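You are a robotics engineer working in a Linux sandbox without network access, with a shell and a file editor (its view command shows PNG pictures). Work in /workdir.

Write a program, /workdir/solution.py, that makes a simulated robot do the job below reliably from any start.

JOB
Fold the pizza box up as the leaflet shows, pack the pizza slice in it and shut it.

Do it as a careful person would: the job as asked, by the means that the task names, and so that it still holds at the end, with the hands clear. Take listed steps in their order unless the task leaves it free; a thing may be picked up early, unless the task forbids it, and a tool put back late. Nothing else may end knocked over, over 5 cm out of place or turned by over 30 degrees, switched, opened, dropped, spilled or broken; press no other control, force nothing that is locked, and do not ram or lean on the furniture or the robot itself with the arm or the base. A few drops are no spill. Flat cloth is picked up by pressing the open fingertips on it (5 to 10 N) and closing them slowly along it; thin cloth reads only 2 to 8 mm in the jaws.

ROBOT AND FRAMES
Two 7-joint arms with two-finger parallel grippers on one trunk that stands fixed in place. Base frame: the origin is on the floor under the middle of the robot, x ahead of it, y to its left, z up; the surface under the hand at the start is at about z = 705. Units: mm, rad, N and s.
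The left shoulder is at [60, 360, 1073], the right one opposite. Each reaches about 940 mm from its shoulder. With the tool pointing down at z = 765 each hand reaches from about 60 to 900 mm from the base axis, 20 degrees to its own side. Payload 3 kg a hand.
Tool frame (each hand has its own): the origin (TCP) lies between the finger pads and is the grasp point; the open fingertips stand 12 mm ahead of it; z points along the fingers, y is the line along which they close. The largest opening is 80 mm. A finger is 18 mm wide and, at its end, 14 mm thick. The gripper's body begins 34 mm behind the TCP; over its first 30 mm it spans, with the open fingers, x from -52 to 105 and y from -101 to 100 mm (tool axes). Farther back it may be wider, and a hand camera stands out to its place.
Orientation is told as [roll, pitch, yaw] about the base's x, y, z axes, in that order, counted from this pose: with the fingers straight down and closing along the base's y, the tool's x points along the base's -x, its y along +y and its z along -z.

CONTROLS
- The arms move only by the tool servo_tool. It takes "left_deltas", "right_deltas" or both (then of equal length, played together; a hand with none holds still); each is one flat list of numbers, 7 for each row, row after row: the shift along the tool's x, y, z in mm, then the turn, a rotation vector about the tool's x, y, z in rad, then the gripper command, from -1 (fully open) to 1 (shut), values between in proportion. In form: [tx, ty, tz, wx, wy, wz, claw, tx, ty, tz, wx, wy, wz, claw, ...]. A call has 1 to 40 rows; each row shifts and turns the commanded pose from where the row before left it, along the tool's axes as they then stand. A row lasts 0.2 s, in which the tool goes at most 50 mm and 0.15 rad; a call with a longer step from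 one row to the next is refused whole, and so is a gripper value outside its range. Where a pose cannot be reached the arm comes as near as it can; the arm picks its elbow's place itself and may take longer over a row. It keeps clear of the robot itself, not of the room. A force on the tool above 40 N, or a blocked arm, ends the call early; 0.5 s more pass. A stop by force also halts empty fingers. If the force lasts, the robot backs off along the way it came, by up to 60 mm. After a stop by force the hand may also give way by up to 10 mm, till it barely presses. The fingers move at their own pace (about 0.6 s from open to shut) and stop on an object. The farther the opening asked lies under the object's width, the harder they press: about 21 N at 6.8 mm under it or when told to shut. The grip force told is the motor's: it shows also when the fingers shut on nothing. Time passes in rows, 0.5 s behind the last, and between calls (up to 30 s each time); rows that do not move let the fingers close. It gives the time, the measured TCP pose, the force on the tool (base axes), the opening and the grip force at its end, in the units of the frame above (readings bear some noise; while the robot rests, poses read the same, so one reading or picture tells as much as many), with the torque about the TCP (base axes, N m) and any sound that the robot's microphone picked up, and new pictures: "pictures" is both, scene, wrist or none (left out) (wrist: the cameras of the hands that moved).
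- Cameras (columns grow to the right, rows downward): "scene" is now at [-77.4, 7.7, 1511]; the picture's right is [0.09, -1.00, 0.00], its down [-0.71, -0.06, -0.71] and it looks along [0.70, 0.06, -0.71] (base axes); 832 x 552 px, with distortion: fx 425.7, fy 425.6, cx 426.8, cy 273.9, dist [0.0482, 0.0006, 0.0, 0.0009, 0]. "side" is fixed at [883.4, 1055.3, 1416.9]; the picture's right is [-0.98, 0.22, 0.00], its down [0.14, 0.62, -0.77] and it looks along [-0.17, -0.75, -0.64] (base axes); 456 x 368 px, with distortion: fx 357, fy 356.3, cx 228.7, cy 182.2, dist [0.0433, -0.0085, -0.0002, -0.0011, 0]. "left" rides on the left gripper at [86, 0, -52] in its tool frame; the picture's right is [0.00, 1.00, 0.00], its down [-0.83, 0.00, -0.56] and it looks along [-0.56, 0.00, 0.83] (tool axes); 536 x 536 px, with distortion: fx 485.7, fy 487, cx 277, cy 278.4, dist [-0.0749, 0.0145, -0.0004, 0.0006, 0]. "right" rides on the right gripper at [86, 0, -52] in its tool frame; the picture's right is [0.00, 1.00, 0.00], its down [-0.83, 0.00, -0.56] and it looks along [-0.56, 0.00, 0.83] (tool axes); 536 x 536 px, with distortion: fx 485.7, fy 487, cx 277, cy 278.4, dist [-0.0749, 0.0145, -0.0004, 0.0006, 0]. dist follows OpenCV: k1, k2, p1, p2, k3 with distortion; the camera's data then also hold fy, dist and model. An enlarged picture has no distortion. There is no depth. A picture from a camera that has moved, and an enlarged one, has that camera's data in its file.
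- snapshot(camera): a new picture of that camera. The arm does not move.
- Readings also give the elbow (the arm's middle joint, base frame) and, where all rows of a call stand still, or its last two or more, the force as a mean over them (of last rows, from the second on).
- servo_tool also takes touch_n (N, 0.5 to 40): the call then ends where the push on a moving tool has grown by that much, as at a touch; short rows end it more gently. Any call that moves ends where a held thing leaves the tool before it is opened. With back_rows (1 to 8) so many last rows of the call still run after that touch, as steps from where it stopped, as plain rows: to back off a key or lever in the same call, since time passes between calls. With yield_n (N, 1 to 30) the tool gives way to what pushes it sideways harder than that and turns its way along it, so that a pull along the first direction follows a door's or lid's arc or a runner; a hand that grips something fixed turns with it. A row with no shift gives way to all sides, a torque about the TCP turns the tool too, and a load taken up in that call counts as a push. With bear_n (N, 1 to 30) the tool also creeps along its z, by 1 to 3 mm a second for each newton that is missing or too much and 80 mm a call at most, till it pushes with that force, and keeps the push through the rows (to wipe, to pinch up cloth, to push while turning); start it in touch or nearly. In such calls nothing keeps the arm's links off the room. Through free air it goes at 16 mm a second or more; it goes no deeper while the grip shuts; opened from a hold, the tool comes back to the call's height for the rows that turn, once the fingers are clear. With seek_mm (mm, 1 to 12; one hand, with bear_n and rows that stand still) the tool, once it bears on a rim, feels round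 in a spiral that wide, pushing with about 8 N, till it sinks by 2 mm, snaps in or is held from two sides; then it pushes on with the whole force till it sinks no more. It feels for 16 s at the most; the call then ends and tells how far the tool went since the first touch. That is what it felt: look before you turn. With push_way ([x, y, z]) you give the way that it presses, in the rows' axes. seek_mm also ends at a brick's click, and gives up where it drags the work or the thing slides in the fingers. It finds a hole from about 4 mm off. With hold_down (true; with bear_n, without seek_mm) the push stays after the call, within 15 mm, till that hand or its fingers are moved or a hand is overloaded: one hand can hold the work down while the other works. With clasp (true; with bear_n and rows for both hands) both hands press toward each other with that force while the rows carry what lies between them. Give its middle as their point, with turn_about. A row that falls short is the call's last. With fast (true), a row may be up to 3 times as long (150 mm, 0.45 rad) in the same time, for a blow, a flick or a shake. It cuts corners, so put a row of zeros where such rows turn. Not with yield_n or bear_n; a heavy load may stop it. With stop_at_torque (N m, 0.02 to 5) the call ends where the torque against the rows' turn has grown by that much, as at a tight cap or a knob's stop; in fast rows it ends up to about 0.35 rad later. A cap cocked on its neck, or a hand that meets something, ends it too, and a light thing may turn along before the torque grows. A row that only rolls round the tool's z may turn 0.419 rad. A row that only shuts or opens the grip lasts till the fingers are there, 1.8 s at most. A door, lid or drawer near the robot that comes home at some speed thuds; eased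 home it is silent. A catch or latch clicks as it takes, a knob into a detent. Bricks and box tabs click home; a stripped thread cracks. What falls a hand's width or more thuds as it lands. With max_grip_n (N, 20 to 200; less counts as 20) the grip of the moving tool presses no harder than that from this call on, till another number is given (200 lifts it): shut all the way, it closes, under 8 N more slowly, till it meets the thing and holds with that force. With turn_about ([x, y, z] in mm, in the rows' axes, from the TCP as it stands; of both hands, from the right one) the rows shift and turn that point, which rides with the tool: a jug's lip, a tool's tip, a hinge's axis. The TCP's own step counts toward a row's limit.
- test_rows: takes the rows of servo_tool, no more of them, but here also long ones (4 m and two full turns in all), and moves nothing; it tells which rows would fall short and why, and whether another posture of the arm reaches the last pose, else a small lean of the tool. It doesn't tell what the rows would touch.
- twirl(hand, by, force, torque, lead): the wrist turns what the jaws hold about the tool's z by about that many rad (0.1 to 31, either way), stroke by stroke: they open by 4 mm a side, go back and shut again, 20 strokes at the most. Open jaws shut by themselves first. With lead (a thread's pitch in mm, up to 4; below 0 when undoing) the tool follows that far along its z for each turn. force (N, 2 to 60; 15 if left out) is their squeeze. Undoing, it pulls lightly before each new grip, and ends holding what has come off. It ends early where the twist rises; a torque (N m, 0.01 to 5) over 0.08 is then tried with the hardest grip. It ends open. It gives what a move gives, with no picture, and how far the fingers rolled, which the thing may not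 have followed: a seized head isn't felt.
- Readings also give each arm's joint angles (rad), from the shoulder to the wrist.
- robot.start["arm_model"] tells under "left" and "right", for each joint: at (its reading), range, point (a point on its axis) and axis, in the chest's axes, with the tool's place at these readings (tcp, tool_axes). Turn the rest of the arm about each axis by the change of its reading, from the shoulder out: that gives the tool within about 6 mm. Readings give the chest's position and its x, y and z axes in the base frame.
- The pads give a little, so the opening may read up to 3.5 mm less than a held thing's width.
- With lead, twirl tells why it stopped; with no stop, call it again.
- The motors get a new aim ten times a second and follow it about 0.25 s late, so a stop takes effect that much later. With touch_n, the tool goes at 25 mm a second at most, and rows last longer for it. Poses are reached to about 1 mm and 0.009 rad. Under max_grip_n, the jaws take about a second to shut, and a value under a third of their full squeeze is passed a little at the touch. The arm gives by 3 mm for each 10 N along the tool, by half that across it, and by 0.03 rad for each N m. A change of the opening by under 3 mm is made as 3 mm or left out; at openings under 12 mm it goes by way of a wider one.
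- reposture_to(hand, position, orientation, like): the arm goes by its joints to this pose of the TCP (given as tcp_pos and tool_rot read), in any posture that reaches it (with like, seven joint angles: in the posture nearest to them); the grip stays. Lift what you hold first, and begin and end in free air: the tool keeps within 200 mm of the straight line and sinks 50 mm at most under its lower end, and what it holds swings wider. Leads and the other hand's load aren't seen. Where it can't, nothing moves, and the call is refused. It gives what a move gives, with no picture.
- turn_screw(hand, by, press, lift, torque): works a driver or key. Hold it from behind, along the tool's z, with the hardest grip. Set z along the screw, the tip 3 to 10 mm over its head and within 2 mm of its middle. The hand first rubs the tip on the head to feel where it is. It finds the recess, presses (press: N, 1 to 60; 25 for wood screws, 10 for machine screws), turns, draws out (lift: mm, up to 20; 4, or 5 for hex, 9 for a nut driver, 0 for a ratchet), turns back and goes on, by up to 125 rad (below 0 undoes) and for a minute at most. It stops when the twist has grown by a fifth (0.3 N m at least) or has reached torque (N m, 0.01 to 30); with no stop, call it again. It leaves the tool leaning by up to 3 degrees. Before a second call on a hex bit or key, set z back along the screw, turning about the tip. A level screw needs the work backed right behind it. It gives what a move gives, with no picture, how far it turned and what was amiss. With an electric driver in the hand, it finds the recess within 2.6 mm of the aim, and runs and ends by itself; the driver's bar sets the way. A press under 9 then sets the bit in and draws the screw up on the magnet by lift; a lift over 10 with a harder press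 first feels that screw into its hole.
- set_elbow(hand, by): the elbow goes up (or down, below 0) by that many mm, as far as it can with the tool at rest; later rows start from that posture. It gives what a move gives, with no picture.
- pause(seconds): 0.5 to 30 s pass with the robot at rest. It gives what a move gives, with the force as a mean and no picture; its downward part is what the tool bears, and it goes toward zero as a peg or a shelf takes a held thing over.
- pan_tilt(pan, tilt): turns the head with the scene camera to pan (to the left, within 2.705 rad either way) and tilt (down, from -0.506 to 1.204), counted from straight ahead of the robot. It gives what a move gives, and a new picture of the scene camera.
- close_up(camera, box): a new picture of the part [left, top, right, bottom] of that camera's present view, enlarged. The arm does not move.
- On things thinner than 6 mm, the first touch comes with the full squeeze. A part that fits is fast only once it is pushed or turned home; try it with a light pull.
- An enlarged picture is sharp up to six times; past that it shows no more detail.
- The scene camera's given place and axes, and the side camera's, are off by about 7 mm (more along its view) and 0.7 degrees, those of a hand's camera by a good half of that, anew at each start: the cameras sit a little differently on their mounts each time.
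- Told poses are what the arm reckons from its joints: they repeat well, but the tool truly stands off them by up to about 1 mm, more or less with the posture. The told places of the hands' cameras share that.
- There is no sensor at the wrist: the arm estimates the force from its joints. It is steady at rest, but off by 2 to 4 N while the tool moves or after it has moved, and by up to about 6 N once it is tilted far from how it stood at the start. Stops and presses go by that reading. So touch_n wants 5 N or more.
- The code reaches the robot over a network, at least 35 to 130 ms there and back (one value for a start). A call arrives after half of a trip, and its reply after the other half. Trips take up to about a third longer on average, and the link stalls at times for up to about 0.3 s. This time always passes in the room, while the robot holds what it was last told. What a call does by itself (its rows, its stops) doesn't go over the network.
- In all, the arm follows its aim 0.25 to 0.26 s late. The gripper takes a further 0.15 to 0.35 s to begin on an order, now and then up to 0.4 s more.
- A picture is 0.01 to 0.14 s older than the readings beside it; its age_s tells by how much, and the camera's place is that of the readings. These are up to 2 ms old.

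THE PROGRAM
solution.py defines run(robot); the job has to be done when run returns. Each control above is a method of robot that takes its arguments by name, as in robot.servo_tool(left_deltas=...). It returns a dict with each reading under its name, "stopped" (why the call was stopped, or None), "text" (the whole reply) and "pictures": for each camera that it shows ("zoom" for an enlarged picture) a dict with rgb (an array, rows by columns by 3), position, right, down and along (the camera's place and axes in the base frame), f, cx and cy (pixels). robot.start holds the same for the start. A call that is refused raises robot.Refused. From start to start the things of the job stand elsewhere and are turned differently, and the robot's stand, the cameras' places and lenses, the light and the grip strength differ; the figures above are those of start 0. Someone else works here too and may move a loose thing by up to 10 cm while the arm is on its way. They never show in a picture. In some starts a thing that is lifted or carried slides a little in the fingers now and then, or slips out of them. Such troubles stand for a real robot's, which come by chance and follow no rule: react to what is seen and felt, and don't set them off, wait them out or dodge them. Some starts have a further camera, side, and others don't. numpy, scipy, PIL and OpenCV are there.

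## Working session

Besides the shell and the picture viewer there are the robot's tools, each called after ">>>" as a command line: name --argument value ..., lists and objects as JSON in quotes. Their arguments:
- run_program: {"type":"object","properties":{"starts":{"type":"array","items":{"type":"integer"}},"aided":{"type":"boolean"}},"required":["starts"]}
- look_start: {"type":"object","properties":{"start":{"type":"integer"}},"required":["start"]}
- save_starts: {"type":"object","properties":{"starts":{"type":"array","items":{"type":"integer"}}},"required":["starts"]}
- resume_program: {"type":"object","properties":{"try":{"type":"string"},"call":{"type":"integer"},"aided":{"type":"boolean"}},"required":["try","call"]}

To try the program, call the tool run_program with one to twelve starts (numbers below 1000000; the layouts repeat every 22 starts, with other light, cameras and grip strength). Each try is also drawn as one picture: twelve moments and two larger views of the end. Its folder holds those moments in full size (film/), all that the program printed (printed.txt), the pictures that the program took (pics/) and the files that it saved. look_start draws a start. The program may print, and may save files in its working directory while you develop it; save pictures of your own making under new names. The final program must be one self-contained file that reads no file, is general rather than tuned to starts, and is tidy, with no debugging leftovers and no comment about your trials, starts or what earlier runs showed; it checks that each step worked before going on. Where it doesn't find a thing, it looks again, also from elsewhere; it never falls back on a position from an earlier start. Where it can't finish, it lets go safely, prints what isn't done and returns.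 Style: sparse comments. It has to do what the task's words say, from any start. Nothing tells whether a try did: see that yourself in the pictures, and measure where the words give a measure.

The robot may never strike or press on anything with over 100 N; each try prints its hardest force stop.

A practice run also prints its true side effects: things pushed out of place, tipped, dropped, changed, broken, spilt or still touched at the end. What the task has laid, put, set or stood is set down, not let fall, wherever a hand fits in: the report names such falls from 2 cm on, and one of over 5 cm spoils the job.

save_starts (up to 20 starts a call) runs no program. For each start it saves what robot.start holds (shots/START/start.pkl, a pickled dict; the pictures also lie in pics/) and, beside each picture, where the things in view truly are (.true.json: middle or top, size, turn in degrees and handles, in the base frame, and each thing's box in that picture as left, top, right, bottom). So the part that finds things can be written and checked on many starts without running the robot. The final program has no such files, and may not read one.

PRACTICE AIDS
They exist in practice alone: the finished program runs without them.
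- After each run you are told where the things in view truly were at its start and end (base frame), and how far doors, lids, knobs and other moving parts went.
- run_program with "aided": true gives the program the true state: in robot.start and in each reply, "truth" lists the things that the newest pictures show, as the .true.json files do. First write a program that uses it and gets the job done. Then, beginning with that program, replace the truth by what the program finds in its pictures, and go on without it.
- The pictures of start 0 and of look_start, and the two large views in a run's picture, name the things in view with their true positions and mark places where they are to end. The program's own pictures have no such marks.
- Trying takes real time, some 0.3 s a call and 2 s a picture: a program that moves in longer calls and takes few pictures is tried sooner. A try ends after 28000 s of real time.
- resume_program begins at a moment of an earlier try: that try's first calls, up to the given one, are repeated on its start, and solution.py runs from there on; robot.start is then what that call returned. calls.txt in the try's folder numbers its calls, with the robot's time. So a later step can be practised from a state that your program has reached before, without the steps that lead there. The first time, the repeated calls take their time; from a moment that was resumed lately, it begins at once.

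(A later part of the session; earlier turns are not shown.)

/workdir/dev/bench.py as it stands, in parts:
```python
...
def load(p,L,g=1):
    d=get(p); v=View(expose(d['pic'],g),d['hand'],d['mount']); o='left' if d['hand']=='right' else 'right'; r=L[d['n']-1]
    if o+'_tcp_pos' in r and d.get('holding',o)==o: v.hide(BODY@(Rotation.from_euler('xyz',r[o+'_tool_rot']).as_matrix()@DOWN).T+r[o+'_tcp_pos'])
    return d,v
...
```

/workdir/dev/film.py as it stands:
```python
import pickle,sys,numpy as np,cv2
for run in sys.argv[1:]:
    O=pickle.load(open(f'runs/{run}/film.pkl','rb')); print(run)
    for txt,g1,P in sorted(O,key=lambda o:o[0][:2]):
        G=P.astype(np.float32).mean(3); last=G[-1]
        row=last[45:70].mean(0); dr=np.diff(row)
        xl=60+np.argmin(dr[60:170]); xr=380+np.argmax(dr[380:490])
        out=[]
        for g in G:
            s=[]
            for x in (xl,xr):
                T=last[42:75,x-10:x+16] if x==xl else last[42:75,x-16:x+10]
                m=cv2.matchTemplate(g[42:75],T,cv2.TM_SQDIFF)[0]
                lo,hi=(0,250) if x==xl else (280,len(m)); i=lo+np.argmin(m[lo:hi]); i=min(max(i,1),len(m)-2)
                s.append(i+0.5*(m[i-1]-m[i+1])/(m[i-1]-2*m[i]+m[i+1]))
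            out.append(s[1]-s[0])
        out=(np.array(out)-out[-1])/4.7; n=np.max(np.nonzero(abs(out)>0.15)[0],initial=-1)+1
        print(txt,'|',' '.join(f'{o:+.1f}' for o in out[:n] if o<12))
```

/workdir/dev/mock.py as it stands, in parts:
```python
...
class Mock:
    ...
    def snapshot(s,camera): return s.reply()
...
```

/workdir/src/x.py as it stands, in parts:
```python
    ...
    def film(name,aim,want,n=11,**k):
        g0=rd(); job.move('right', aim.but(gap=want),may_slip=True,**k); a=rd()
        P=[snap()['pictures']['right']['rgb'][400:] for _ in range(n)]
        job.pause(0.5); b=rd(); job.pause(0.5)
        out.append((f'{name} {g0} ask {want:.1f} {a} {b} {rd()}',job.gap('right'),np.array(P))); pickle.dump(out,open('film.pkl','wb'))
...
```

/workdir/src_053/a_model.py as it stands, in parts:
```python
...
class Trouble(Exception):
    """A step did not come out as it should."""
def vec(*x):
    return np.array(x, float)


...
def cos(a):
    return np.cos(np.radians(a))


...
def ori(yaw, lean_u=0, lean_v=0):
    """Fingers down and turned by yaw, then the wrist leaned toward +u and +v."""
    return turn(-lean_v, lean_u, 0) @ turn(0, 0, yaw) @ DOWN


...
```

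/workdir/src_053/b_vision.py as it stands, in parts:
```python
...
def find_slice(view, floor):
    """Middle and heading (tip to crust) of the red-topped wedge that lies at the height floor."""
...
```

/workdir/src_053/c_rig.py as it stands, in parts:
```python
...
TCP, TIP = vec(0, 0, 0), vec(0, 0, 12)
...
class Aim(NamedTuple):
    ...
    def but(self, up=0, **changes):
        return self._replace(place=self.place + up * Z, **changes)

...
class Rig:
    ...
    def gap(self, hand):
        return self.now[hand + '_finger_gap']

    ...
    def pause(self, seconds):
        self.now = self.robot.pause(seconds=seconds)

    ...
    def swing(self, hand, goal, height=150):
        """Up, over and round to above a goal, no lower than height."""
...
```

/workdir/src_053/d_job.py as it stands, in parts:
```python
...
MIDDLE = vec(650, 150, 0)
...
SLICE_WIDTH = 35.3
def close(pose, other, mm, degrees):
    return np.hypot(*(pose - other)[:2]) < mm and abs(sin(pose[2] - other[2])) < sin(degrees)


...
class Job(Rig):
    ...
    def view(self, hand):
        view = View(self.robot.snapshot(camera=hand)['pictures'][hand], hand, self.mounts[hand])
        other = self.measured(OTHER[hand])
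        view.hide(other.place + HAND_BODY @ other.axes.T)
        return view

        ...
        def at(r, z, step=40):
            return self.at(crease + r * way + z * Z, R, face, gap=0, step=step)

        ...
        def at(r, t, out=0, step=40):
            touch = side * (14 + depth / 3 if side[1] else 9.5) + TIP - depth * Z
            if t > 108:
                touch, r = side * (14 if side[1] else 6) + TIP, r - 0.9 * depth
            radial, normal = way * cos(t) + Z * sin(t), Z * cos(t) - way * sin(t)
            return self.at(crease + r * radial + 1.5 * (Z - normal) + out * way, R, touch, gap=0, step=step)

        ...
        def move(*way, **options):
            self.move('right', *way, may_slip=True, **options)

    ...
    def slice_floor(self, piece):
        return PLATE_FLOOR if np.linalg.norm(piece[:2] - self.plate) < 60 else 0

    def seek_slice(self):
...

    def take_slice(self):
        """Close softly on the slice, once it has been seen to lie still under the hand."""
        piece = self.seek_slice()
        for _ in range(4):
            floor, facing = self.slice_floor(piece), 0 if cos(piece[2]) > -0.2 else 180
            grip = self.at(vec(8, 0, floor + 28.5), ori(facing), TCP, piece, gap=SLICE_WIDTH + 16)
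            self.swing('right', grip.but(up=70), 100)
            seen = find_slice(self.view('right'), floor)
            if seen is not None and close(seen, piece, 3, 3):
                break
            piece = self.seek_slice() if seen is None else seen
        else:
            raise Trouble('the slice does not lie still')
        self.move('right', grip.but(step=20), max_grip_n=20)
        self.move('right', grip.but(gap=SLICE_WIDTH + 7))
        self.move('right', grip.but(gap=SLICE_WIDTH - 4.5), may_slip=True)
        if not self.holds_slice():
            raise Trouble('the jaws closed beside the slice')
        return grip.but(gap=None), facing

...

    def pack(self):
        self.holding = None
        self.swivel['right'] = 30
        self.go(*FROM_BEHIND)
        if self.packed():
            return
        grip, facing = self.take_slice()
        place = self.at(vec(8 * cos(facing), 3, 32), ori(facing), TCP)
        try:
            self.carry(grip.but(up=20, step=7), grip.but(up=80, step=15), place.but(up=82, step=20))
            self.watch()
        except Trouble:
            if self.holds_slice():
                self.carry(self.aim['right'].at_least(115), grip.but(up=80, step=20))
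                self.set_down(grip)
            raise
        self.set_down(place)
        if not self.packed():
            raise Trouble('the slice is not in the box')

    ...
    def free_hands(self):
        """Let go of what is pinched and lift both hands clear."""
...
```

```bash
cd /workdir; python3 dev/film.py 059_start61 059_start7
```

```text
059_start61
P1 36.0/0.1 ask 34.1 33.8/1.1! 33.4/0.9 33.4/1.6 | 
P1 36.3/0.1 ask 34.4 33.8/0.1 33.8/1.4 33.9/1.5 | -0.0 +0.1 +0.1 +0.2 +0.2
P1 36.3/0.0 ask 34.4 34.0/2.3! 34.0/1.5 33.9/1.4 | +0.3 +0.2
P2 35.5/0.1 ask 33.6 33.4/2.2! 33.3/0.8 33.3/1.1 | 
P2 34.8/0.1 ask 32.9 32.9/1.8! 32.5/1.1 32.5/1.7 | +0.2 +0.3 +0.3 +0.2
P2 34.9/0.1 ask 33.0 32.9/2.6! 33.0/2.2 32.9/3.0 | 
P3 34.8/0.9 ask 32.9 33.1/2.4 32.9/2.1 32.9/2.6 | 
P3 34.6/0.0 ask 32.7 32.9/2.1 32.9/2.4 32.7/1.9 | 
P3 34.2/0.8 ask 32.3 32.5/2.1 32.4/1.7 32.2/1.9 | 
P4 33.8/2.0 ask 31.9 28.5/12.5! 28.3/11.8 32.7/2.2 | -4.8 -5.0 -5.1 -1.7 -0.8 -0.8 -0.7 -0.8 -0.7 -0.3
P4 33.4/1.5 ask 31.5 32.1/3.0 31.9/2.9 31.9/2.8 | +0.2
P4 33.1/1.6 ask 31.2 31.6/2.9 31.6/3.6 31.6/3.3 | 
P5 47.5/0.0 ask 32.3 32.5/2.3 32.4/2.0 32.4/2.3 | 
P5 46.9/0.0 ask 32.3 33.0/2.3 32.9/2.0 32.9/1.9 | 
P5 47.7/0.2 ask 32.3 32.5/2.3 32.2/2.4 32.2/1.8 | 
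P6 80.0/0.1 ask 31.8 31.8/6.2 32.2/2.1 32.2/1.8 | -0.2 -0.7 -1.0 -1.3 -1.1 -0.8 -0.4 -0.3 -0.1 +0.2 +0.1 +0.1 +0.1 +0.2
P6 79.8/0.0 ask 31.8 33.0/4.9 32.2/2.9 32.2/2.6 | +1.0 +0.7 +0.4 +0.3 +0.1 +0.2
P6 80.0/0.0 ask 31.8 31.9/4.5 28.1/12.2 32.7/2.5 | -0.6 -0.7 -0.7 -0.5 -0.5 -1.6 -2.2 -3.5 -3.8 -4.2 -4.3 +3.9 +10.2 +1.7 -0.5 -0.2 -0.1 +0.2 +0.2
059_start7
P1 35.9/0.2 ask 34.0 33.7/1.6! 33.7/1.1 33.7/1.1 | -0.0 +0.2
P1 36.3/0.0 ask 34.4 33.7/1.8 34.0/1.1 34.0/1.3 | 
P1 36.3/0.1 ask 34.4 33.7/0.8 33.7/0.4 33.7/1.1 | 
P2 35.5/0.0 ask 33.6 33.3/1.9! 33.3/1.6 33.3/1.5 | 
P2 34.8/0.1 ask 32.9 32.6/1.4! 32.6/1.0 32.6/1.0 | +0.1 +0.2
P2 35.5/0.1 ask 33.6 32.9/1.7 32.9/0.9 32.9/0.7 | 
P3 34.8/1.2 ask 32.9 33.3/0.0! 33.3/1.6 33.3/0.9 | -0.2 -0.2 -0.2 -0.1 +0.2 +0.4 +0.4 -0.5 -0.4 -0.2
P3 34.4/0.0 ask 32.5 32.6/0.1! 32.9/1.1 32.9/1.3 | -0.5 -0.5 -0.4 -0.5 -0.1 +0.3 +0.3
P3 34.0/0.2 ask 32.1 31.8/1.4! 31.8/2.0 31.8/1.7 | 
P4 33.7/0.9 ask 31.8 31.4/0.0! 31.8/1.4 31.8/1.2 | -0.7 -0.6 -0.3
P4 36.3/0.1 ask 34.4 36.3/0.0 36.3/0.1 36.3/0.1 | 
P4 35.9/0.0 ask 34.0 35.9/0.0 35.9/0.0 35.9/0.0 | 
P5 47.0/0.0 ask 32.3 32.6/1.5 32.9/2.0 32.6/1.4 | 
P5 47.0/0.0 ask 32.3 32.6/1.6 32.6/0.6 32.6/1.5 | 
P5 47.7/0.0 ask 32.3 27.4/11.9! 32.6/0.0 32.2/5.1 | -6.6 -6.7 -0.6 -0.5 -0.6 -0.5 -0.6 -0.5 -0.2
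P6 79.5/0.0 ask 31.8 39.6/0.0 32.6/1.7 32.6/1.9 | +8.2 +1.6 +1.3 +0.7 +0.3
P6 79.5/0.1 ask 31.8 46.6/0.2 32.2/1.7 32.2/2.0 | +11.0 +8.3 +1.9 +1.0 +0.6 +0.3
P6 79.9/0.0 ask 31.8 41.1/0.0 31.8/2.1 31.8/1.8 | +9.6 +9.4 +2.4 +1.7 +1.0 +0.6 +0.2
```

```bash
cd /workdir; python3 - <<'EOF'
import re,pickle
for run in ('059_start61','059_start7'):
    C=[l.split() for l in open(f'runs/{run}/calls.txt') if re.match(r'\d+ ',l)]
    O=pickle.load(open(f'runs/{run}/film.pkl','rb'))
    D=[]
    for i in range(1,len(C)-6):
        if C[i][3]=='servo_tool' and all(C[i+k][3]=='snapshot' for k in range(1,6)): D.append(float(C[i][1])-float(C[i-1][1]))
    for (t,_,_),d in sorted(zip(O,D),key=lambda x:x[0][0][:2]): print(f'{d:.1f}',t)
EOF
```

```text
1.2 P1 36.0/0.1 ask 34.1 33.8/1.1! 33.4/0.9 33.4/1.6
1.3 P1 36.3/0.1 ask 34.4 33.8/0.1 33.8/1.4 33.9/1.5
1.2 P1 36.3/0.0 ask 34.4 34.0/2.3! 34.0/1.5 33.9/1.4
1.4 P2 35.5/0.1 ask 33.6 33.4/2.2! 33.3/0.8 33.3/1.1
1.3 P2 34.8/0.1 ask 32.9 32.9/1.8! 32.5/1.1 32.5/1.7
1.5 P2 34.9/0.1 ask 33.0 32.9/2.6! 33.0/2.2 32.9/3.0
1.3 P3 34.8/0.9 ask 32.9 33.1/2.4 32.9/2.1 32.9/2.6
1.3 P3 34.6/0.0 ask 32.7 32.9/2.1 32.9/2.4 32.7/1.9
1.3 P3 34.2/0.8 ask 32.3 32.5/2.1 32.4/1.7 32.2/1.9
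1.3 P4 33.8/2.0 ask 31.9 28.5/12.5! 28.3/11.8 32.7/2.2
1.3 P4 33.4/1.5 ask 31.5 32.1/3.0 31.9/2.9 31.9/2.8
1.3 P4 33.1/1.6 ask 31.2 31.6/2.9 31.6/3.6 31.6/3.3
1.3 P5 47.5/0.0 ask 32.3 32.5/2.3 32.4/2.0 32.4/2.3
1.2 P5 46.9/0.0 ask 32.3 33.0/2.3 32.9/2.0 32.9/1.9
1.3 P5 47.7/0.2 ask 32.3 32.5/2.3 32.2/2.4 32.2/1.8
1.3 P6 80.0/0.1 ask 31.8 31.8/6.2 32.2/2.1 32.2/1.8
1.3 P6 79.8/0.0 ask 31.8 33.0/4.9 32.2/2.9 32.2/2.6
1.2 P6 80.0/0.0 ask 31.8 31.9/4.5 28.1/12.2 32.7/2.5
1.3 P1 35.9/0.2 ask 34.0 33.7/1.6! 33.7/1.1 33.7/1.1
1.3 P1 36.3/0.0 ask 34.4 33.7/1.8 34.0/1.1 34.0/1.3
1.3 P1 36.3/0.1 ask 34.4 33.7/0.8 33.7/0.4 33.7/1.1
1.5 P2 35.5/0.0 ask 33.6 33.3/1.9! 33.3/1.6 33.3/1.5
1.1 P2 34.8/0.1 ask 32.9 32.6/1.4! 32.6/1.0 32.6/1.0
1.3 P2 35.5/0.1 ask 33.6 32.9/1.7 32.9/0.9 32.9/0.7
1.6 P3 34.8/1.2 ask 32.9 33.3/0.0! 33.3/1.6 33.3/0.9
1.9 P3 34.4/0.0 ask 32.5 32.6/0.1! 32.9/1.1 32.9/1.3
1.2 P3 34.0/0.2 ask 32.1 31.8/1.4! 31.8/2.0 31.8/1.7
1.7 P4 33.7/0.9 ask 31.8 31.4/0.0! 31.8/1.4 31.8/1.2
0.8 P4 36.3/0.1 ask 34.4 36.3/0.0 36.3/0.1 36.3/0.1
0.8 P4 35.9/0.0 ask 34.0 35.9/0.0 35.9/0.0 35.9/0.0
1.4 P5 47.0/0.0 ask 32.3 32.6/1.5 32.9/2.0 32.6/1.4
1.3 P5 47.0/0.0 ask 32.3 32.6/1.6 32.6/0.6 32.6/1.5
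1.5 P5 47.7/0.0 ask 32.3 27.4/11.9! 32.6/0.0 32.2/5.1
1.6 P6 79.5/0.0 ask 31.8 39.6/0.0 32.6/1.7 32.6/1.9
1.3 P6 79.5/0.1 ask 31.8 46.6/0.2 32.2/1.7 32.2/2.0
1.3 P6 79.9/0.0 ask 31.8 41.1/0.0 31.8/2.1 31.8/1.8
```

```bash
cd /workdir
python3 - <<'EOF'
import re
p='src/d_job.py'; s=open(p).read()
a=s.index("    def take_slice(self):"); b=s.index("    def pack(self):")
s=s[:a]+'''    def over_slice(self):
        """Go to above the slice and see that it lies still; gives its pose and the grip, by its place along it."""
        piece = self.seek_slice()
        for _ in range(4):
            floor, facing = self.slice_floor(piece), 0 if cos(piece[2]) > -0.2 else 180
            grip = self.at(vec(8, 0, floor + 28.5), ori(facing), TCP, piece, gap=SLICE_WIDTH + 16)
            self.swing('right', grip.but(up=70), 100)
            seen = find_slice(self.view('right'), floor)
            if seen is not None and close(seen, piece, 3, 3):
                return (seen + piece) / 2 if abs(seen - piece)[2] < 3 else seen, floor, facing
            piece = self.seek_slice() if seen is None else seen
        raise Trouble('the slice does not lie still')

    def take_slice(self):
        """Held back from the opening asked, the jaws would crush it: they stop clear and make their least step."""
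        piece, floor, facing = self.over_slice()
        along, clear, step = 8, SLICE_WIDTH + 0.7, 2
        for _ in range(6):
            grip = self.at(vec(along, 0, floor + 28.5), ori(facing), TCP, piece)
            self.move('right', grip.but(gap=SLICE_WIDTH + 16, step=20), may_slip=True, max_grip_n=200)
            self.move('right', grip.but(gap=clear))
            self.pause(0.5)
            loose = self.gap('right')
            self.move('right', grip.but(gap=min(loose, clear) - step), may_slip=True)
            if self.grip_force() > 1:
                return grip, facing
            if self.gap('right') > loose - 1:
                step += 0.4
            else:
                along += 1.3
            self.move('right', grip.but(gap=SLICE_WIDTH + 16), may_slip=True)
        raise Trouble('the jaws closed beside the slice')

    def grip_force(self):
        """The reading is noisy, so it is taken as a mean."""
        readings = []
        for _ in range(4):
            self.pause(0.5)
            readings.append(self.now['right_gripper_force'])
        return np.mean(readings)

    def holds_slice(self):
        return self.now['right_gripper_force'] > 0.6 and not self.now['stopped'] or self.grip_force() > 0.35

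    def carry(self, *way):
        for aim in way:
            for _ in range(5):
                self.move('right', aim, may_slip=True)
                arrived = not self.now['stopped']
                if not self.holds_slice():
                    raise Trouble('the slice has slipped out of the jaws')
                if arrived:
                    break

    def set_down(self, place):
        self.carry(place.but(up=10, step=15))
        self.move('right', place.but(step=4), may_slip=True)
        self.move('right', place.but(gap=SLICE_WIDTH + 11), may_slip=True)
        self.move('right', *[place.but(gap=SLICE_WIDTH + 11)] * 2, place.but(up=90, step=20))

'''+s[b:]
open(p,'w').write(s)
EOF
python3 - <<'EOF'
import re
M={}
for s in (5,7,13,61,117,56):
    l=[x for x in open(f'/workdir/runs/053_start{s}/states.txt') if x.startswith('15 ')][0]
    import numpy as np
    st=eval(l.split(' ',3)[3],dict(array=np.array,np=np))
    log=open(f'/workdir/runs/053_start{s}/printed.txt').read()
    M[s]=(st['plate'].round(1).tolist(),st['mounts']['right'].tolist())
open('/workdir/src/x.py','w').write(f'''
M={M!r}
def run(robot):
    job = Job(robot)
    job.pose=MIDDLE
    job.plate=vec(650,-130)
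    job.swing('left',job.aim['left']._replace(place=vec(450,480,1000)))
    job.seek_slice()
    s=min(M,key=lambda s:np.linalg.norm(job.plate-M[s][0])); job.mounts['right']=vec(*M[s][1]); home=vec(*job.seek_slice())
    f=open('grip.txt','w'); print(s,file=f); o=[]
    call=job.play
    def play(*a,**k):
        t=job.now['t']; call(*a,**k); r=job.now
        if r['right_finger_gap']<40: o.append(f"{{r['right_finger_gap']}}/{{r['right_gripper_force']}}"+('!' if r['stopped'] else '')+(f"[{{r['t']-t:.1f}}]" if r['right_tcp_pos'][2]<741 else ''))
    job.play=play; gf=job.grip_force
    def grip_force(): x=gf(); o.append(f'<{{x:.1f}}>'); return x
    job.grip_force=grip_force
    def off():
        T={{t['name']:t for t in robot.snapshot(camera='right')['truth']}}['pizza slice']; o.append(f"({{T['centre'][0]-job.now['right_tcp_pos'][0]:.0f}},{{T['centre'][2]-job.now['right_tcp_pos'][2]:.0f}},t{{T['tilt']}})")
    for k in range(10):
        o.clear()
        try:
            grip,facing=job.take_slice(); off()
            place=job.at(vec(8,0,34),ori(0),TCP,home+(0,0,(k%3-1)*8))
            job.carry(grip.but(up=20,step=7),grip.but(up=80,step=15),grip._replace(place=grip.place+(-60,150,80),step=20)); job.pause(2); off()
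            job.carry(place.but(up=80,step=20)); off()
            job.set_down(place)
        except Trouble as e:
            o.append(str(e)); job.free_hands()
        print(*o,file=f,flush=True)
''')
print(M)
EOF
src/mk x; echo ok
```

```text
{5: ([631.5, -78.1], [2.27069345, 1.04835652, 1.45296561, -0.25171687, -0.29034912, 0.17017519]), 7: ([663.5, -186.8], [-2.19827748, 1.44014683, 0.35536906, -0.46876992, 0.24468591, -0.77184406]), 13: ([587.4, -284.7], [3.17788834, 1.28729477, 2.0027369, -0.00512196, 0.5790929, -0.08475844]), 61: ([769.2, -111.9], [0.5003942, 1.42467033, 1.50827391, -0.18267059, -0.42501146, 0.72871861]), 117: ([666.3, -189.4], [1.20237356, 1.00520563, 0.50089677, -0.19224862, -0.09665758, 0.18582597]), 56: ([569.4, -73.1], [-0.53034142, -2.30253211, -4.13291735, 0.2511354, -0.00398269, -0.36028214])}
ok
```

>>> run_program --starts '[5,13,7]' --aided true

```text
start 5: the program ran to its end; ended at 397 s after 352 calls; force stops 0; side effects: none; picture: runs/060_start5/film.png
truly, at the start (base frame, mm): pizza box middle [637.0, 255.0, 706.0], turned 14.0 degrees; pizza slice middle [630.0, -77.0, 726.0], turned -93.0 degrees; pizza box inside top [637.0, 257.0, 708.0], turned 14.0 degrees; pizza plate middle [635.0, -77.0, 714.0], turned -93.0 degrees; pizza box left back ear middle [511.0, 327.0, 706.0], turned to 0.0 degrees (shut 90.0, open 0.0); pizza box left lid wing middle [497.0, 433.0, 706.0], turned to 0.0 degrees (shut 90.0, open 0.0); pizza box left side middle [534.0, 230.0, 706.0], turned to -0.0 degrees (shut 90.0, open 0.0); pizza box back wall middle [613.0, 356.0, 706.0], turned to -0.0 degrees (shut 90.0, open 0.0); pizza box lid middle [589.0, 452.0, 706.0], turned to 0.0 degrees (shut 90.0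, open 0.0); pizza box left front ear middle [558.0, 133.0, 706.0], turned to -0.0 degrees (shut 90.0, open 0.0); pizza box inner wall middle [677.0, 91.0, 706.0], turned to -0.0 degrees (shut 90.0, open 0.0); pizza box wall top middle [670.0, 122.0, 706.0], turned to -0.0 degrees (shut 90.0, open 0.0); pizza box lid flap middle [567.0, 543.0, 706.0], turned to 0.0 degrees (shut 90.0, open 0.0); pizza box front wall middle [662.0, 154.0, 706.0], turned to -0.0 degrees (shut 90.0, open 0.0); pizza box right lid wing middle [680.0, 477.0, 706.0], turned to 0.0 degrees (shut 90.0, open 0.0); pizza box right back ear middle [716.0, 378.0, 706.0], turned to 0.0 degrees (shut 90.0, open 0.0)
truly, at the end (base frame, mm): pizza box middle [637.0, 255.0, 707.0], turned 14.0 degrees; pizza slice middle [630.0, -78.0, 726.0], turned -86.0 degrees; pizza box inside top [637.0, 257.0, 708.0], turned 14.0 degrees; pizza plate middle [635.0, -77.0, 714.0], turned -93.0 degrees; pizza box inner wall middle [677.0, 91.0, 707.0], turned to 0.0 degrees (shut 90.0, open 0.0); pizza box wall top middle [670.0, 122.0, 707.0], turned to -0.0 degrees (shut 90.0, open 0.0); pizza box left front ear middle [558.0, 133.0, 707.0], turned to -0.0 degrees (shut 90.0, open 0.0); pizza box front wall middle [662.0, 154.0, 707.0], turned to 0.0 degrees (shut 90.0, open 0.0); pizza box right front ear middle [764.0, 183.0, 707.0], turned to -0.0 degrees (shut 90.0, open 0.0); coffee mill middle [790.0, -370.0, 788.0], turned -90.0 degrees; coffee mill drawer middle [768.0, -370.0, 737.0], slid to 0.0 (shut 0.0, open 75.0); pizza box left lid wing middle [497.0, 433.0, 707.0], turned to 0.0 degrees (shut 90.0, open 0.0); coffee mill crank middle [790.0, -437.0, 903.0], turned to 0.0 degrees (shut 0.0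, open 360.0); coffee pad middle [900.0, -275.0, 723.0], turned 0.0 degrees; pizza box lid flap middle [567.0, 543.0, 706.0], turned to 0.0 degrees (shut 90.0, open 0.0); pizza box left side middle [534.0, 230.0, 707.0], turned to 0.0 degrees (shut 90.0, open 0.0)
truly, parts that move: pizza box left back ear turns from 90 (shut) to 0 (open) degrees: 0 at the start, 0 to 0 on the way, -0 at the end; pizza box left lid wing turns from 90 (shut) to 0 (open) degrees: 0 at the start, 0 to 0 on the way, 0 at the end; pizza box left side turns from 90 (shut) to 0 (open) degrees: -0 at the start, -0 to -0 on the way, 0 at the end; pizza box back wall turns from 90 (shut) to 0 (open) degrees: -0 at the start, -0 to -0 on the way, 0 at the end; pizza box lid turns from 90 (shut) to 0 (open) degrees: 0 at the start, 0 to 0 on the way, -0 at the end; pizza box left front ear turns from 90 (shut) to 0 (open) degrees: -0 at the start, -0 to -0 on the way, -0 at the end; pizza box inner wall turns from 90 (shut) to 0 (open) degrees: -0 at the start, -0 to -0 on the way, 0 at the end; pizza box wall top turns from 90 (shut) to 0 (open) degrees: -0 at the start, -0 to -0 on the way, -0 at the end

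start 13: the program ran to its end; ended at 499 s after 412 calls; force stops 0; side effects: pizza slice was dropped, not set down; pizza slice was let fall 7 cm into its place; picture: runs/060_start13/film.png
truly, at the start (base frame, mm): pizza box middle [589.0, 66.0, 706.0], turned 26.0 degrees; pizza slice middle [584.0, -278.0, 726.0], turned -76.0 degrees; pizza box inside top [588.0, 67.0, 708.0], turned 26.0 degrees; pizza plate middle [588.0, -276.0, 714.0], turned -76.0 degrees; pizza box right back ear middle [640.0, 202.0, 706.0], turned to 0.0 degrees (shut 90.0, open 0.0); pizza box right side middle [684.0, 113.0, 706.0], turned to -0.0 degrees (shut 90.0, open 0.0); pizza box back wall middle [543.0, 159.0, 706.0], turned to -0.0 degrees (shut 90.0, open 0.0); pizza box right lid wing middle [583.0, 292.0, 706.0], turned to 0.0 degrees (shut 90.0, open 0.0); pizza box right front ear middle [728.0, 23.0, 706.0], turned to -0.0 degrees (shut 90.0, open 0.0); pizza box left front ear middle [538.0, -71.0, 706.0], turned to -0.0 degrees (shut 90.0, open 0.0); pizza box lid middle [500.0, 247.0, 706.0], turned to 0.0 degrees (shut 90.0, open 0.0); pizza box front wall middle [635.0, -27.0, 706.0], turned to -0.0 degrees (shut 90.0, open 0.0); pizza box left back ear middle [450.0, 109.0, 706.0], turned to 0.0 degrees (shut 90.0, open 0.0); pizza box left side middle [494.0, 19.0, 706.0], turned to -0.0 degrees (shut 90.0, open 0.0); pizza box wall top middle [649.0, -57.0, 706.0], turned to -0.0 degrees (shut 90.0, open 0.0); pizza box inner wall middle [663.0, -86.0, 706.0], turned to -0.0 degrees (shut 90.0, open 0.0)
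truly, at the end (base frame, mm): pizza box middle [589.0, 66.0, 707.0], turned 26.0 degrees; pizza slice middle [531.0, -128.0, 723.0], turned -69.0 degrees; pizza box inside top [588.0, 67.0, 708.0], turned 26.0 degrees; pizza plate middle [589.0, -277.0, 714.0], turned -76.0 degrees; pizza box inner wall middle [663.0, -86.0, 707.0], turned to 0.0 degrees (shut 90.0, open 0.0); pizza box left front ear middle [538.0, -71.0, 707.0], turned to -0.0 degrees (shut 90.0, open 0.0); pizza box wall top middle [649.0, -57.0, 707.0], turned to 0.0 degrees (shut 90.0, open 0.0); pizza box front wall middle [635.0, -27.0, 707.0], turned to -0.0 degrees (shut 90.0, open 0.0); pizza box lid flap middle [458.0, 331.0, 707.0], turned to -0.0 degrees (shut 90.0, open 0.0); coffee mill middle [740.0, -570.0, 788.0], turned -90.0 degrees; coffee mill drawer middle [718.0, -570.0, 737.0], slid to 0.0 (shut 0.0, open 75.0); coffee mill crank middle [740.0, -637.0, 903.0], turned to 0.0 degrees (shut 0.0, open 360.0); coffee pad middle [850.0, -475.0, 723.0], turned 0.0 degrees; pizza box left side middle [494.0, 19.0, 707.0], turned to -0.0 degrees (shut 90.0, open 0.0); coffee pad middle [850.0, -475.0, 711.0], turned 0.0 degrees; pizza box right front ear middle [728.0, 23.0, 707.0], turned to 0.0 degrees (shut 90.0, open 0.0)
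truly, parts that move: pizza box right back ear turns from 90 (shut) to 0 (open) degrees: 0 at the start, 0 to 0 on the way, 0 at the end; pizza box right side turns from 90 (shut) to 0 (open) degrees: -0 at the start, -0 to -0 on the way, 0 at the end; pizza box back wall turns from 90 (shut) to 0 (open) degrees: -0 at the start, -0 to -0 on the way, -0 at the end; pizza box right lid wing turns from 90 (shut) to 0 (open) degrees: 0 at the start, 0 to 0 on the way, 0 at the end; pizza box right front ear turns from 90 (shut) to 0 (open) degrees: -0 at the start, -0 to -0 on the way, 0 at the end; pizza box left front ear turns from 90 (shut) to 0 (open) degrees: -0 at the start, -0 to -0 on the way, -0 at the end; pizza box lid turns from 90 (shut) to 0 (open) degrees: 0 at the start, 0 to 0 on the way, 0 at the end; pizza box front wall turns from 90 (shut) to 0 (open) degrees: -0 at the start, -0 to -0 on the way, -0 at the end

start 7: the program ran to its end; ended at 329 s after 269 calls; force stops 0; side effects: none; picture: runs/060_start7/film.png
truly, at the start (base frame, mm): pizza box middle [654.0, 172.0, 706.0], turned -20.0 degrees; pizza slice middle [665.0, -188.0, 726.0], turned -89.0 degrees; pizza box inside top [654.0, 174.0, 708.0], turned -20.0 degrees; pizza plate middle [669.0, -188.0, 714.0], turned -89.0 degrees; pizza box inner wall middle [597.0, 13.0, 706.0], turned to -0.0 degrees (shut 90.0, open 0.0); pizza box left side middle [554.0, 208.0, 706.0], turned to -0.0 degrees (shut 90.0, open 0.0); pizza box left back ear middle [588.0, 302.0, 706.0], turned to 0.0 degrees (shut 90.0, open 0.0); pizza box wall top middle [608.0, 43.0, 706.0], turned to -0.0 degrees (shut 90.0, open 0.0); pizza box right front ear middle [720.0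, 42.0, 706.0], turned to -0.0 degrees (shut 90.0, open 0.0); pizza box left front ear middle [520.0, 114.0, 706.0], turned to -0.0 degrees (shut 90.0, open 0.0); pizza box front wall middle [619.0, 74.0, 706.0], turned to -0.0 degrees (shut 90.0, open 0.0); coffee mill middle [790.0, -470.0, 788.0], turned -90.0 degrees; pizza box left lid wing middle [634.0, 397.0, 706.0], turned to 0.0 degrees (shut 90.0, open 0.0); pizza box back wall middle [689.0, 270.0, 706.0], turned to -0.0 degrees (shut 90.0, open 0.0); coffee pad middle [900.0, -375.0, 723.0], turned 0.0 degrees; coffee pad middle [900.0, -375.0, 711.0], turned 0.0 degrees
truly, at the end (base frame, mm): pizza box middle [654.0, 172.0, 706.0], turned -20.0 degrees; pizza slice middle [665.0, -188.0, 726.0], turned -97.0 degrees; pizza box inside top [654.0, 174.0, 708.0], turned -20.0 degrees; pizza plate middle [669.0, -188.0, 714.0], turned -89.0 degrees; pizza box inner wall middle [597.0, 13.0, 706.0], turned to -0.0 degrees (shut 90.0, open 0.0); pizza box right front ear middle [720.0, 42.0, 706.0], turned to -0.0 degrees (shut 90.0, open 0.0); pizza box wall top middle [608.0, 43.0, 706.0], turned to -0.0 degrees (shut 90.0, open 0.0); pizza box front wall middle [619.0, 74.0, 706.0], turned to -0.0 degrees (shut 90.0, open 0.0); coffee mill middle [790.0, -470.0, 788.0], turned -90.0 degrees; coffee pad middle [900.0, -375.0, 711.0], turned 0.0 degrees; pizza box left lid wing middle [634.0, 397.0, 706.0], turned to 0.0 degrees (shut 90.0, open 0.0); pizza box right side middle [754.0, 136.0, 706.0], turned to -0.0 degrees (shut 90.0, open 0.0); pizza box left front ear middle [520.0, 114.0, 706.0], turned to -0.0 degrees (shut 90.0, open 0.0); pizza box left back ear middle [588.0, 302.0, 706.0],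 turned to 0.0 degrees (shut 90.0, open 0.0); pizza box left side middle [554.0, 208.0, 706.0], turned to -0.0 degrees (shut 90.0, open 0.0); pizza box lid middle [722.0, 362.0, 706.0], turned to 0.0 degrees (shut 90.0, open 0.0)
truly, parts that move: pizza box inner wall turns from 90 (shut) to 0 (open) degrees: -0 at the start, -0 to -0 on the way, -0 at the end; pizza box left side turns from 90 (shut) to 0 (open) degrees: -0 at the start, -0 to -0 on the way, -0 at the end; pizza box left back ear turns from 90 (shut) to 0 (open) degrees: 0 at the start, 0 to 0 on the way, 0 at the end; pizza box wall top turns from 90 (shut) to 0 (open) degrees: -0 at the start, -0 to -0 on the way, -0 at the end; pizza box right front ear turns from 90 (shut) to 0 (open) degrees: -0 at the start, -0 to -0 on the way, -0 at the end; pizza box left front ear turns from 90 (shut) to 0 (open) degrees: -0 at the start, -0 to -0 on the way, -0 at the end; pizza box front wall turns from 90 (shut) to 0 (open) degrees: -0 at the start, -0 to -0 on the way, -0 at the end; pizza box left lid wing turns from 90 (shut) to 0 (open) degrees: 0 at the start, 0 to 0 on the way, 0 at the end
```

```bash
cd /workdir; cat runs/060_start*/grip.txt
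```

```text
13
36.0/0.2[1.2] 33.3/1.3[1.4] <1.3> (-7,-12,t0) 33.3/1.6 33.3/1.7 33.3/1.1 (-8,-12,t0) 33.3/1.3 (-8,-12,t0) 33.3/1.5 33.3/1.0[1.2]
36.0/0.0[1.3] 33.4/1.2[1.3] <1.5> (-7,-13,t0) 33.3/1.5 33.3/1.2 33.3/1.7 (-8,-12,t0) 33.3/1.6 (-7,-12,t0) 33.3/1.3 33.3/1.4[1.2]
36.0/0.1[1.6] 31.3/3.9[1.3] <1.2> (-8,-14,t0) 33.8/0.1 <0.1> the slice has slipped out of the jaws 33.8/0.1
33.8/0.0 36.0/0.1[1.2] 33.1/0.7[1.4] <0.8> 36.1/0.0[1.3] 33.3/0.7[1.3] <0.8> 36.3/0.1[1.2] 33.5/0.6[1.4] <0.8> 36.5/0.1[1.1] 33.8/1.5![1.3] <1.3> (-11,-12,t0) 33.8/1.1 33.7/0.7 33.8/1.4 (-11,-11,t1) 33.8/1.3 (-11,-12,t0) 33.8/1.2 33.8/1.1[1.3]
35.8/0.1[1.1] 33.0/0.5[1.4] <0.9> 35.9/0.1[1.2] 33.1/0.9[1.3] <0.8> 36.1/0.3[1.3] 33.3/1.2[1.4] <1.2> (-9,-12,t0) 33.5/1.3 33.3/0.5 <0.9> 33.3/0.8 (-8,-13,t3) 33.3/0.4 <0.8> (-7,-14,t3) 33.3/0.4 <0.8> 33.3/0.8[1.4]
36.0/0.1[1.3] 33.1/0.6[1.3] <0.4> 36.1/0.0[1.0] 33.3/0.7[1.4] <0.7> 36.3/0.0[1.2] 33.5/1.1[1.3] <0.8> 36.5/0.1[1.3] 33.7/0.7![1.2] <0.9> 35.8/0.1[1.3] 33.1/1.8![1.3] <2.1> (-11,-12,t0) 33.1/1.8 33.1/1.5 33.1/1.6 (-11,-12,t1) 33.1/1.7 (-10,-12,t0) 33.1/1.9 33.1/1.9[1.2]
36.0/0.1[1.1] 33.1/0.6[1.4] <0.6> 36.1/0.0[1.0] 33.3/1.1[1.4] <0.9> 36.3/0.1[1.3] 33.5/1.2[1.4] <1.0> 35.6/0.4[1.0] 33.0/2.2![1.3] <1.6> (-10,-13,t0) 32.9/1.9 33.0/1.5 33.0/1.8 (-10,-13,t0) 33.0/1.5 (-11,-13,t0) 33.0/1.5 33.0/1.8[1.2]
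35.9/0.1[1.8] 33.1/1.2[1.3] <0.9> 36.1/0.0[1.3] 33.3/0.8[1.4] <0.9> 36.3/0.0[1.3] 33.5/1.3[1.3] <1.0> 35.5/0.0[1.0] 33.0/2.2![1.3] <1.8> (-11,-13,t0) 33.0/1.6 33.0/2.2 33.0/1.9 (-11,-12,t0) 33.0/1.7 (-10,-13,t0) 33.0/1.8 33.0/1.5[1.3]
36.0/0.0[1.2] 33.1/1.0[1.4] <1.1> (-6,-11,t0) 33.1/1.1 33.1/1.4 33.3/1.4 (-6,-12,t0) 33.3/1.5 (-6,-13,t1) 33.3/1.4 33.1/1.0[1.2]
36.0/0.0[1.1] 33.1/0.8[1.4] <0.9> 36.1/0.0[1.2] 33.4/0.9[1.3] <0.9> 36.5/0.1[1.2] 33.7/0.9[1.3] <1.1> (-8,-12,t0) 33.7/1.6 33.7/1.4 33.7/0.9 (-4,-96,t5) 33.5/0.0 <0.1> the slice has slipped out of the jaws 33.5/0.1
5
36.0/0.0[1.1] 33.6/2.1[1.7] <2.0> (-10,-12,t0) 33.6/1.6 33.6/1.4 33.6/2.0 (-10,-12,t0) 33.6/1.6 (-9,-12,t0) 33.6/2.0 33.6/2.1[1.2]
35.6/0.4[1.3] 33.2/0.1[1.6] <0.5> 36.2/0.0[1.1] 33.4/0.9[1.3] <0.6> 36.4/0.1[1.1] 33.6/1.0[1.3] <0.7> 35.6/0.0[1.2] 33.0/2.6![1.1] <1.9> (-13,-13,t0) 32.8/1.9 33.0/2.1 33.0/1.8 (-13,-12,t0) 33.0/1.5 (-14,-13,t0) 33.0/1.2 32.8/1.6[1.2]
35.8/0.0[1.0] 33.2/1.1[1.2] <1.3> (-9,-12,t0) 33.2/0.8 33.2/1.6 33.2/1.2 (-8,-12,t0) 33.2/1.6 (-9,-12,t0) 33.2/1.4 33.2/1.2[1.1]
36.0/0.1[1.2] 33.2/0.5[1.2] <0.6> 36.0/0.1[1.0] 33.4/1.4[1.2] <1.0> (-9,-12,t0) 33.4/0.8 33.4/1.0 33.2/0.1 <0.0> the slice has slipped out of the jaws 33.2/0.1
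33.2/0.1 35.8/0.0[1.2] 33.2/1.1[1.2] <1.6> (-12,-10,t2) 33.2/1.5 33.2/1.5 33.2/1.1 (-9,-11,t8) 33.2/0.7 (-10,-11,t8) 33.2/1.3 33.2/1.0[1.2]
36.0/0.3[1.2] 33.2/0.7[1.2] <1.0> 36.2/0.1[1.2] 33.2/0.8[1.2] <0.8> 36.2/0.0[1.2] 33.6/0.5[1.2] <1.3> (-12,-13,t0) 33.6/1.1 33.2/0.1 <0.1> the slice has slipped out of the jaws 33.2/0.1
33.2/0.1 35.6/0.1[1.2] 32.8/1.0[1.2] <0.9> 35.8/0.0[1.1] 33.2/1.0[1.3] <1.1> (-11,-11,t0) 33.2/1.3 33.2/1.2 33.2/0.4 <0.7> (-8,-16,t9) 33.2/0.4 <0.7> (-8,-16,t10) 33.2/1.1 33.2/0.8[1.1]
36.0/0.0[1.2] 33.2/1.3[1.3] <1.6> (-10,-11,t0) 33.4/1.4 33.4/1.9 33.2/1.0 (-9,-14,t0) 33.2/0.9 (-10,-14,t0) 33.2/0.7 33.2/1.1[1.2]
36.0/0.2[1.0] 33.2/1.0[1.3] <0.9> 36.2/0.0[1.2] 33.6/1.0[1.3] <0.9> 36.4/0.0[1.2] 33.6/1.4![1.3] <1.5> (-14,-13,t0) 33.6/1.2 33.6/0.9 33.6/0.4 <0.9> (-8,-20,t15) 33.6/0.9 (-8,-20,t16) 33.6/1.0 33.6/0.9[1.3]
35.6/0.1[1.2] 32.8/0.0[1.2] <0.6> 35.8/0.0[1.1] 33.0/0.4[1.3] <0.8> 35.8/0.1[1.2] 33.2/0.6[1.3] <1.1> (-11,-13,t0) 32.8/0.0 <0.1> the slice has slipped out of the jaws 32.8/0.1
7
35.9/0.1[1.0] 33.7/1.3![1.4] <1.7> (-8,-12,t0) 33.7/1.6 33.7/1.7 33.7/1.7 (-8,-12,t0) 33.7/1.9 (-8,-13,t0) 33.7/2.0 33.7/0.8[1.3]
35.5/0.0[1.2] 33.7/1.7![1.4] <1.6> (-6,-12,t0) 33.3/1.9 33.3/1.9 33.3/1.9 (-7,-13,t0) 33.3/1.6 (-7,-13,t0) 33.3/0.9 33.3/1.4[1.2]
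35.9/0.1[1.3] 33.7/1.5![1.3] <1.6> (-9,-12,t0) 33.7/1.6 33.7/1.6 33.7/1.4 (-10,-13,t0) 33.7/1.7 (-9,-13,t0) 33.7/1.5 33.7/1.6[1.2]
35.5/0.1[1.2] 33.3/1.4![1.4] <1.5> (-7,-12,t0) 33.3/2.0 33.3/1.1 33.3/1.3 (-7,-11,t0) 33.3/1.0 (-8,-12,t0) 33.3/1.5 33.3/1.1[1.2]
35.9/0.1[1.0] 33.7/1.7![1.2] <1.6> (-8,-11,t0) 33.7/1.8 33.7/1.7 33.7/1.1 (-7,-13,t0) 33.7/1.1 (-6,-12,t0) 33.7/0.6 <1.1> 33.7/0.8[1.2]
35.9/0.1[1.2] 33.7/1.4![1.2] <1.5> (-8,-12,t0) 33.7/2.1 33.7/1.3 33.7/1.1 (-8,-12,t0) 33.7/1.6 (-7,-13,t0) 33.7/1.1 33.7/1.8[1.2]
35.9/0.7[1.3] 29.2/11.2![1.3] <0.6> 36.3/0.0[1.2] 34.0/2.0![1.4] <1.4> (-9,-13,t0) 33.7/1.1 33.7/1.6 33.7/1.2 (-10,-12,t0) 33.7/1.4 (-10,-12,t0) 33.7/1.2 33.7/1.7[1.2]
35.9/0.1[1.2] 33.7/1.6![1.4] <1.8> (-9,-13,t0) 33.3/1.4 33.3/1.4 33.3/1.4 (-9,-12,t0) 33.3/1.5 (-8,-12,t0) 33.3/1.2 33.7/1.6[1.3]
35.5/0.0[1.1] 33.3/1.7![1.3] <1.5> (-9,-12,t0) 33.3/1.4 33.3/1.4 33.3/2.0 (-8,-12,t0) 33.3/2.0 (-8,-12,t0) 33.3/1.4 33.3/1.3[1.2]
35.9/0.0[1.0] 33.7/1.2![1.3] <1.3> (-9,-12,t0) 33.7/1.2 33.7/1.1 33.7/1.3 (-8,-11,t0) 33.7/1.4 (-8,-12,t0) 33.7/1.9 33.7/1.0[1.2]
```

```bash
cd /workdir
cat > src/x.py <<'EOF'

def run(robot):
    import pickle
    job = Job(robot)
    job.pose=MIDDLE
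    job.plate=vec(650,-130)
    job.swing('left',job.aim['left']._replace(place=vec(450,480,1000)))
    piece=job.seek_slice(); out=[]
    def rd(): r=job.now; return f"{r['right_finger_gap']}/{r['right_gripper_force']}"+('!' if r['stopped'] else '')
    def snap(): return robot.snapshot(camera='right')
    for k in range(24):
        T={t['name']:t for t in snap()['truth']}['pizza slice']; piece=vec(*T['centre'][:2],T['yaw']+90)
        grip = job.at(vec(8, 0, 33.5), ori(0), TCP, piece)
        n,g0=((2,40),(3,40),(3,50),(4,60))[k%4]
        job.swing('right', grip.but(up=45,gap=60), 70)
        job.move('right', grip.but(up=2,step=20), max_grip_n=200)
        job.move('right', grip.but(up=2,gap=g0)); job.pause(0.5); t=job.now['t']
        job.move('right', *[grip.but(gap=30.8)]*n, grip.but(gap=32.5), may_slip=True); a=f"[{job.now['t']-t:.1f}] {rd()}"
        P=[snap()['pictures']['right']['rgb'][400:] for _ in range(5)]
        job.pause(0.5); b=rd(); job.pause(0.5)
        out.append((f'{n}{g0//10} {a} {b} {rd()}',job.gap('right'),np.array(P))); pickle.dump(out,open('film.pkl','wb'))
        job.move('right', job.aim['right'].but(gap=SLICE_WIDTH + 12),may_slip=True)
        job.move('right', job.aim['right'].but(up=45))
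EOF
src/mk x; echo ok
```

```text
ok
```

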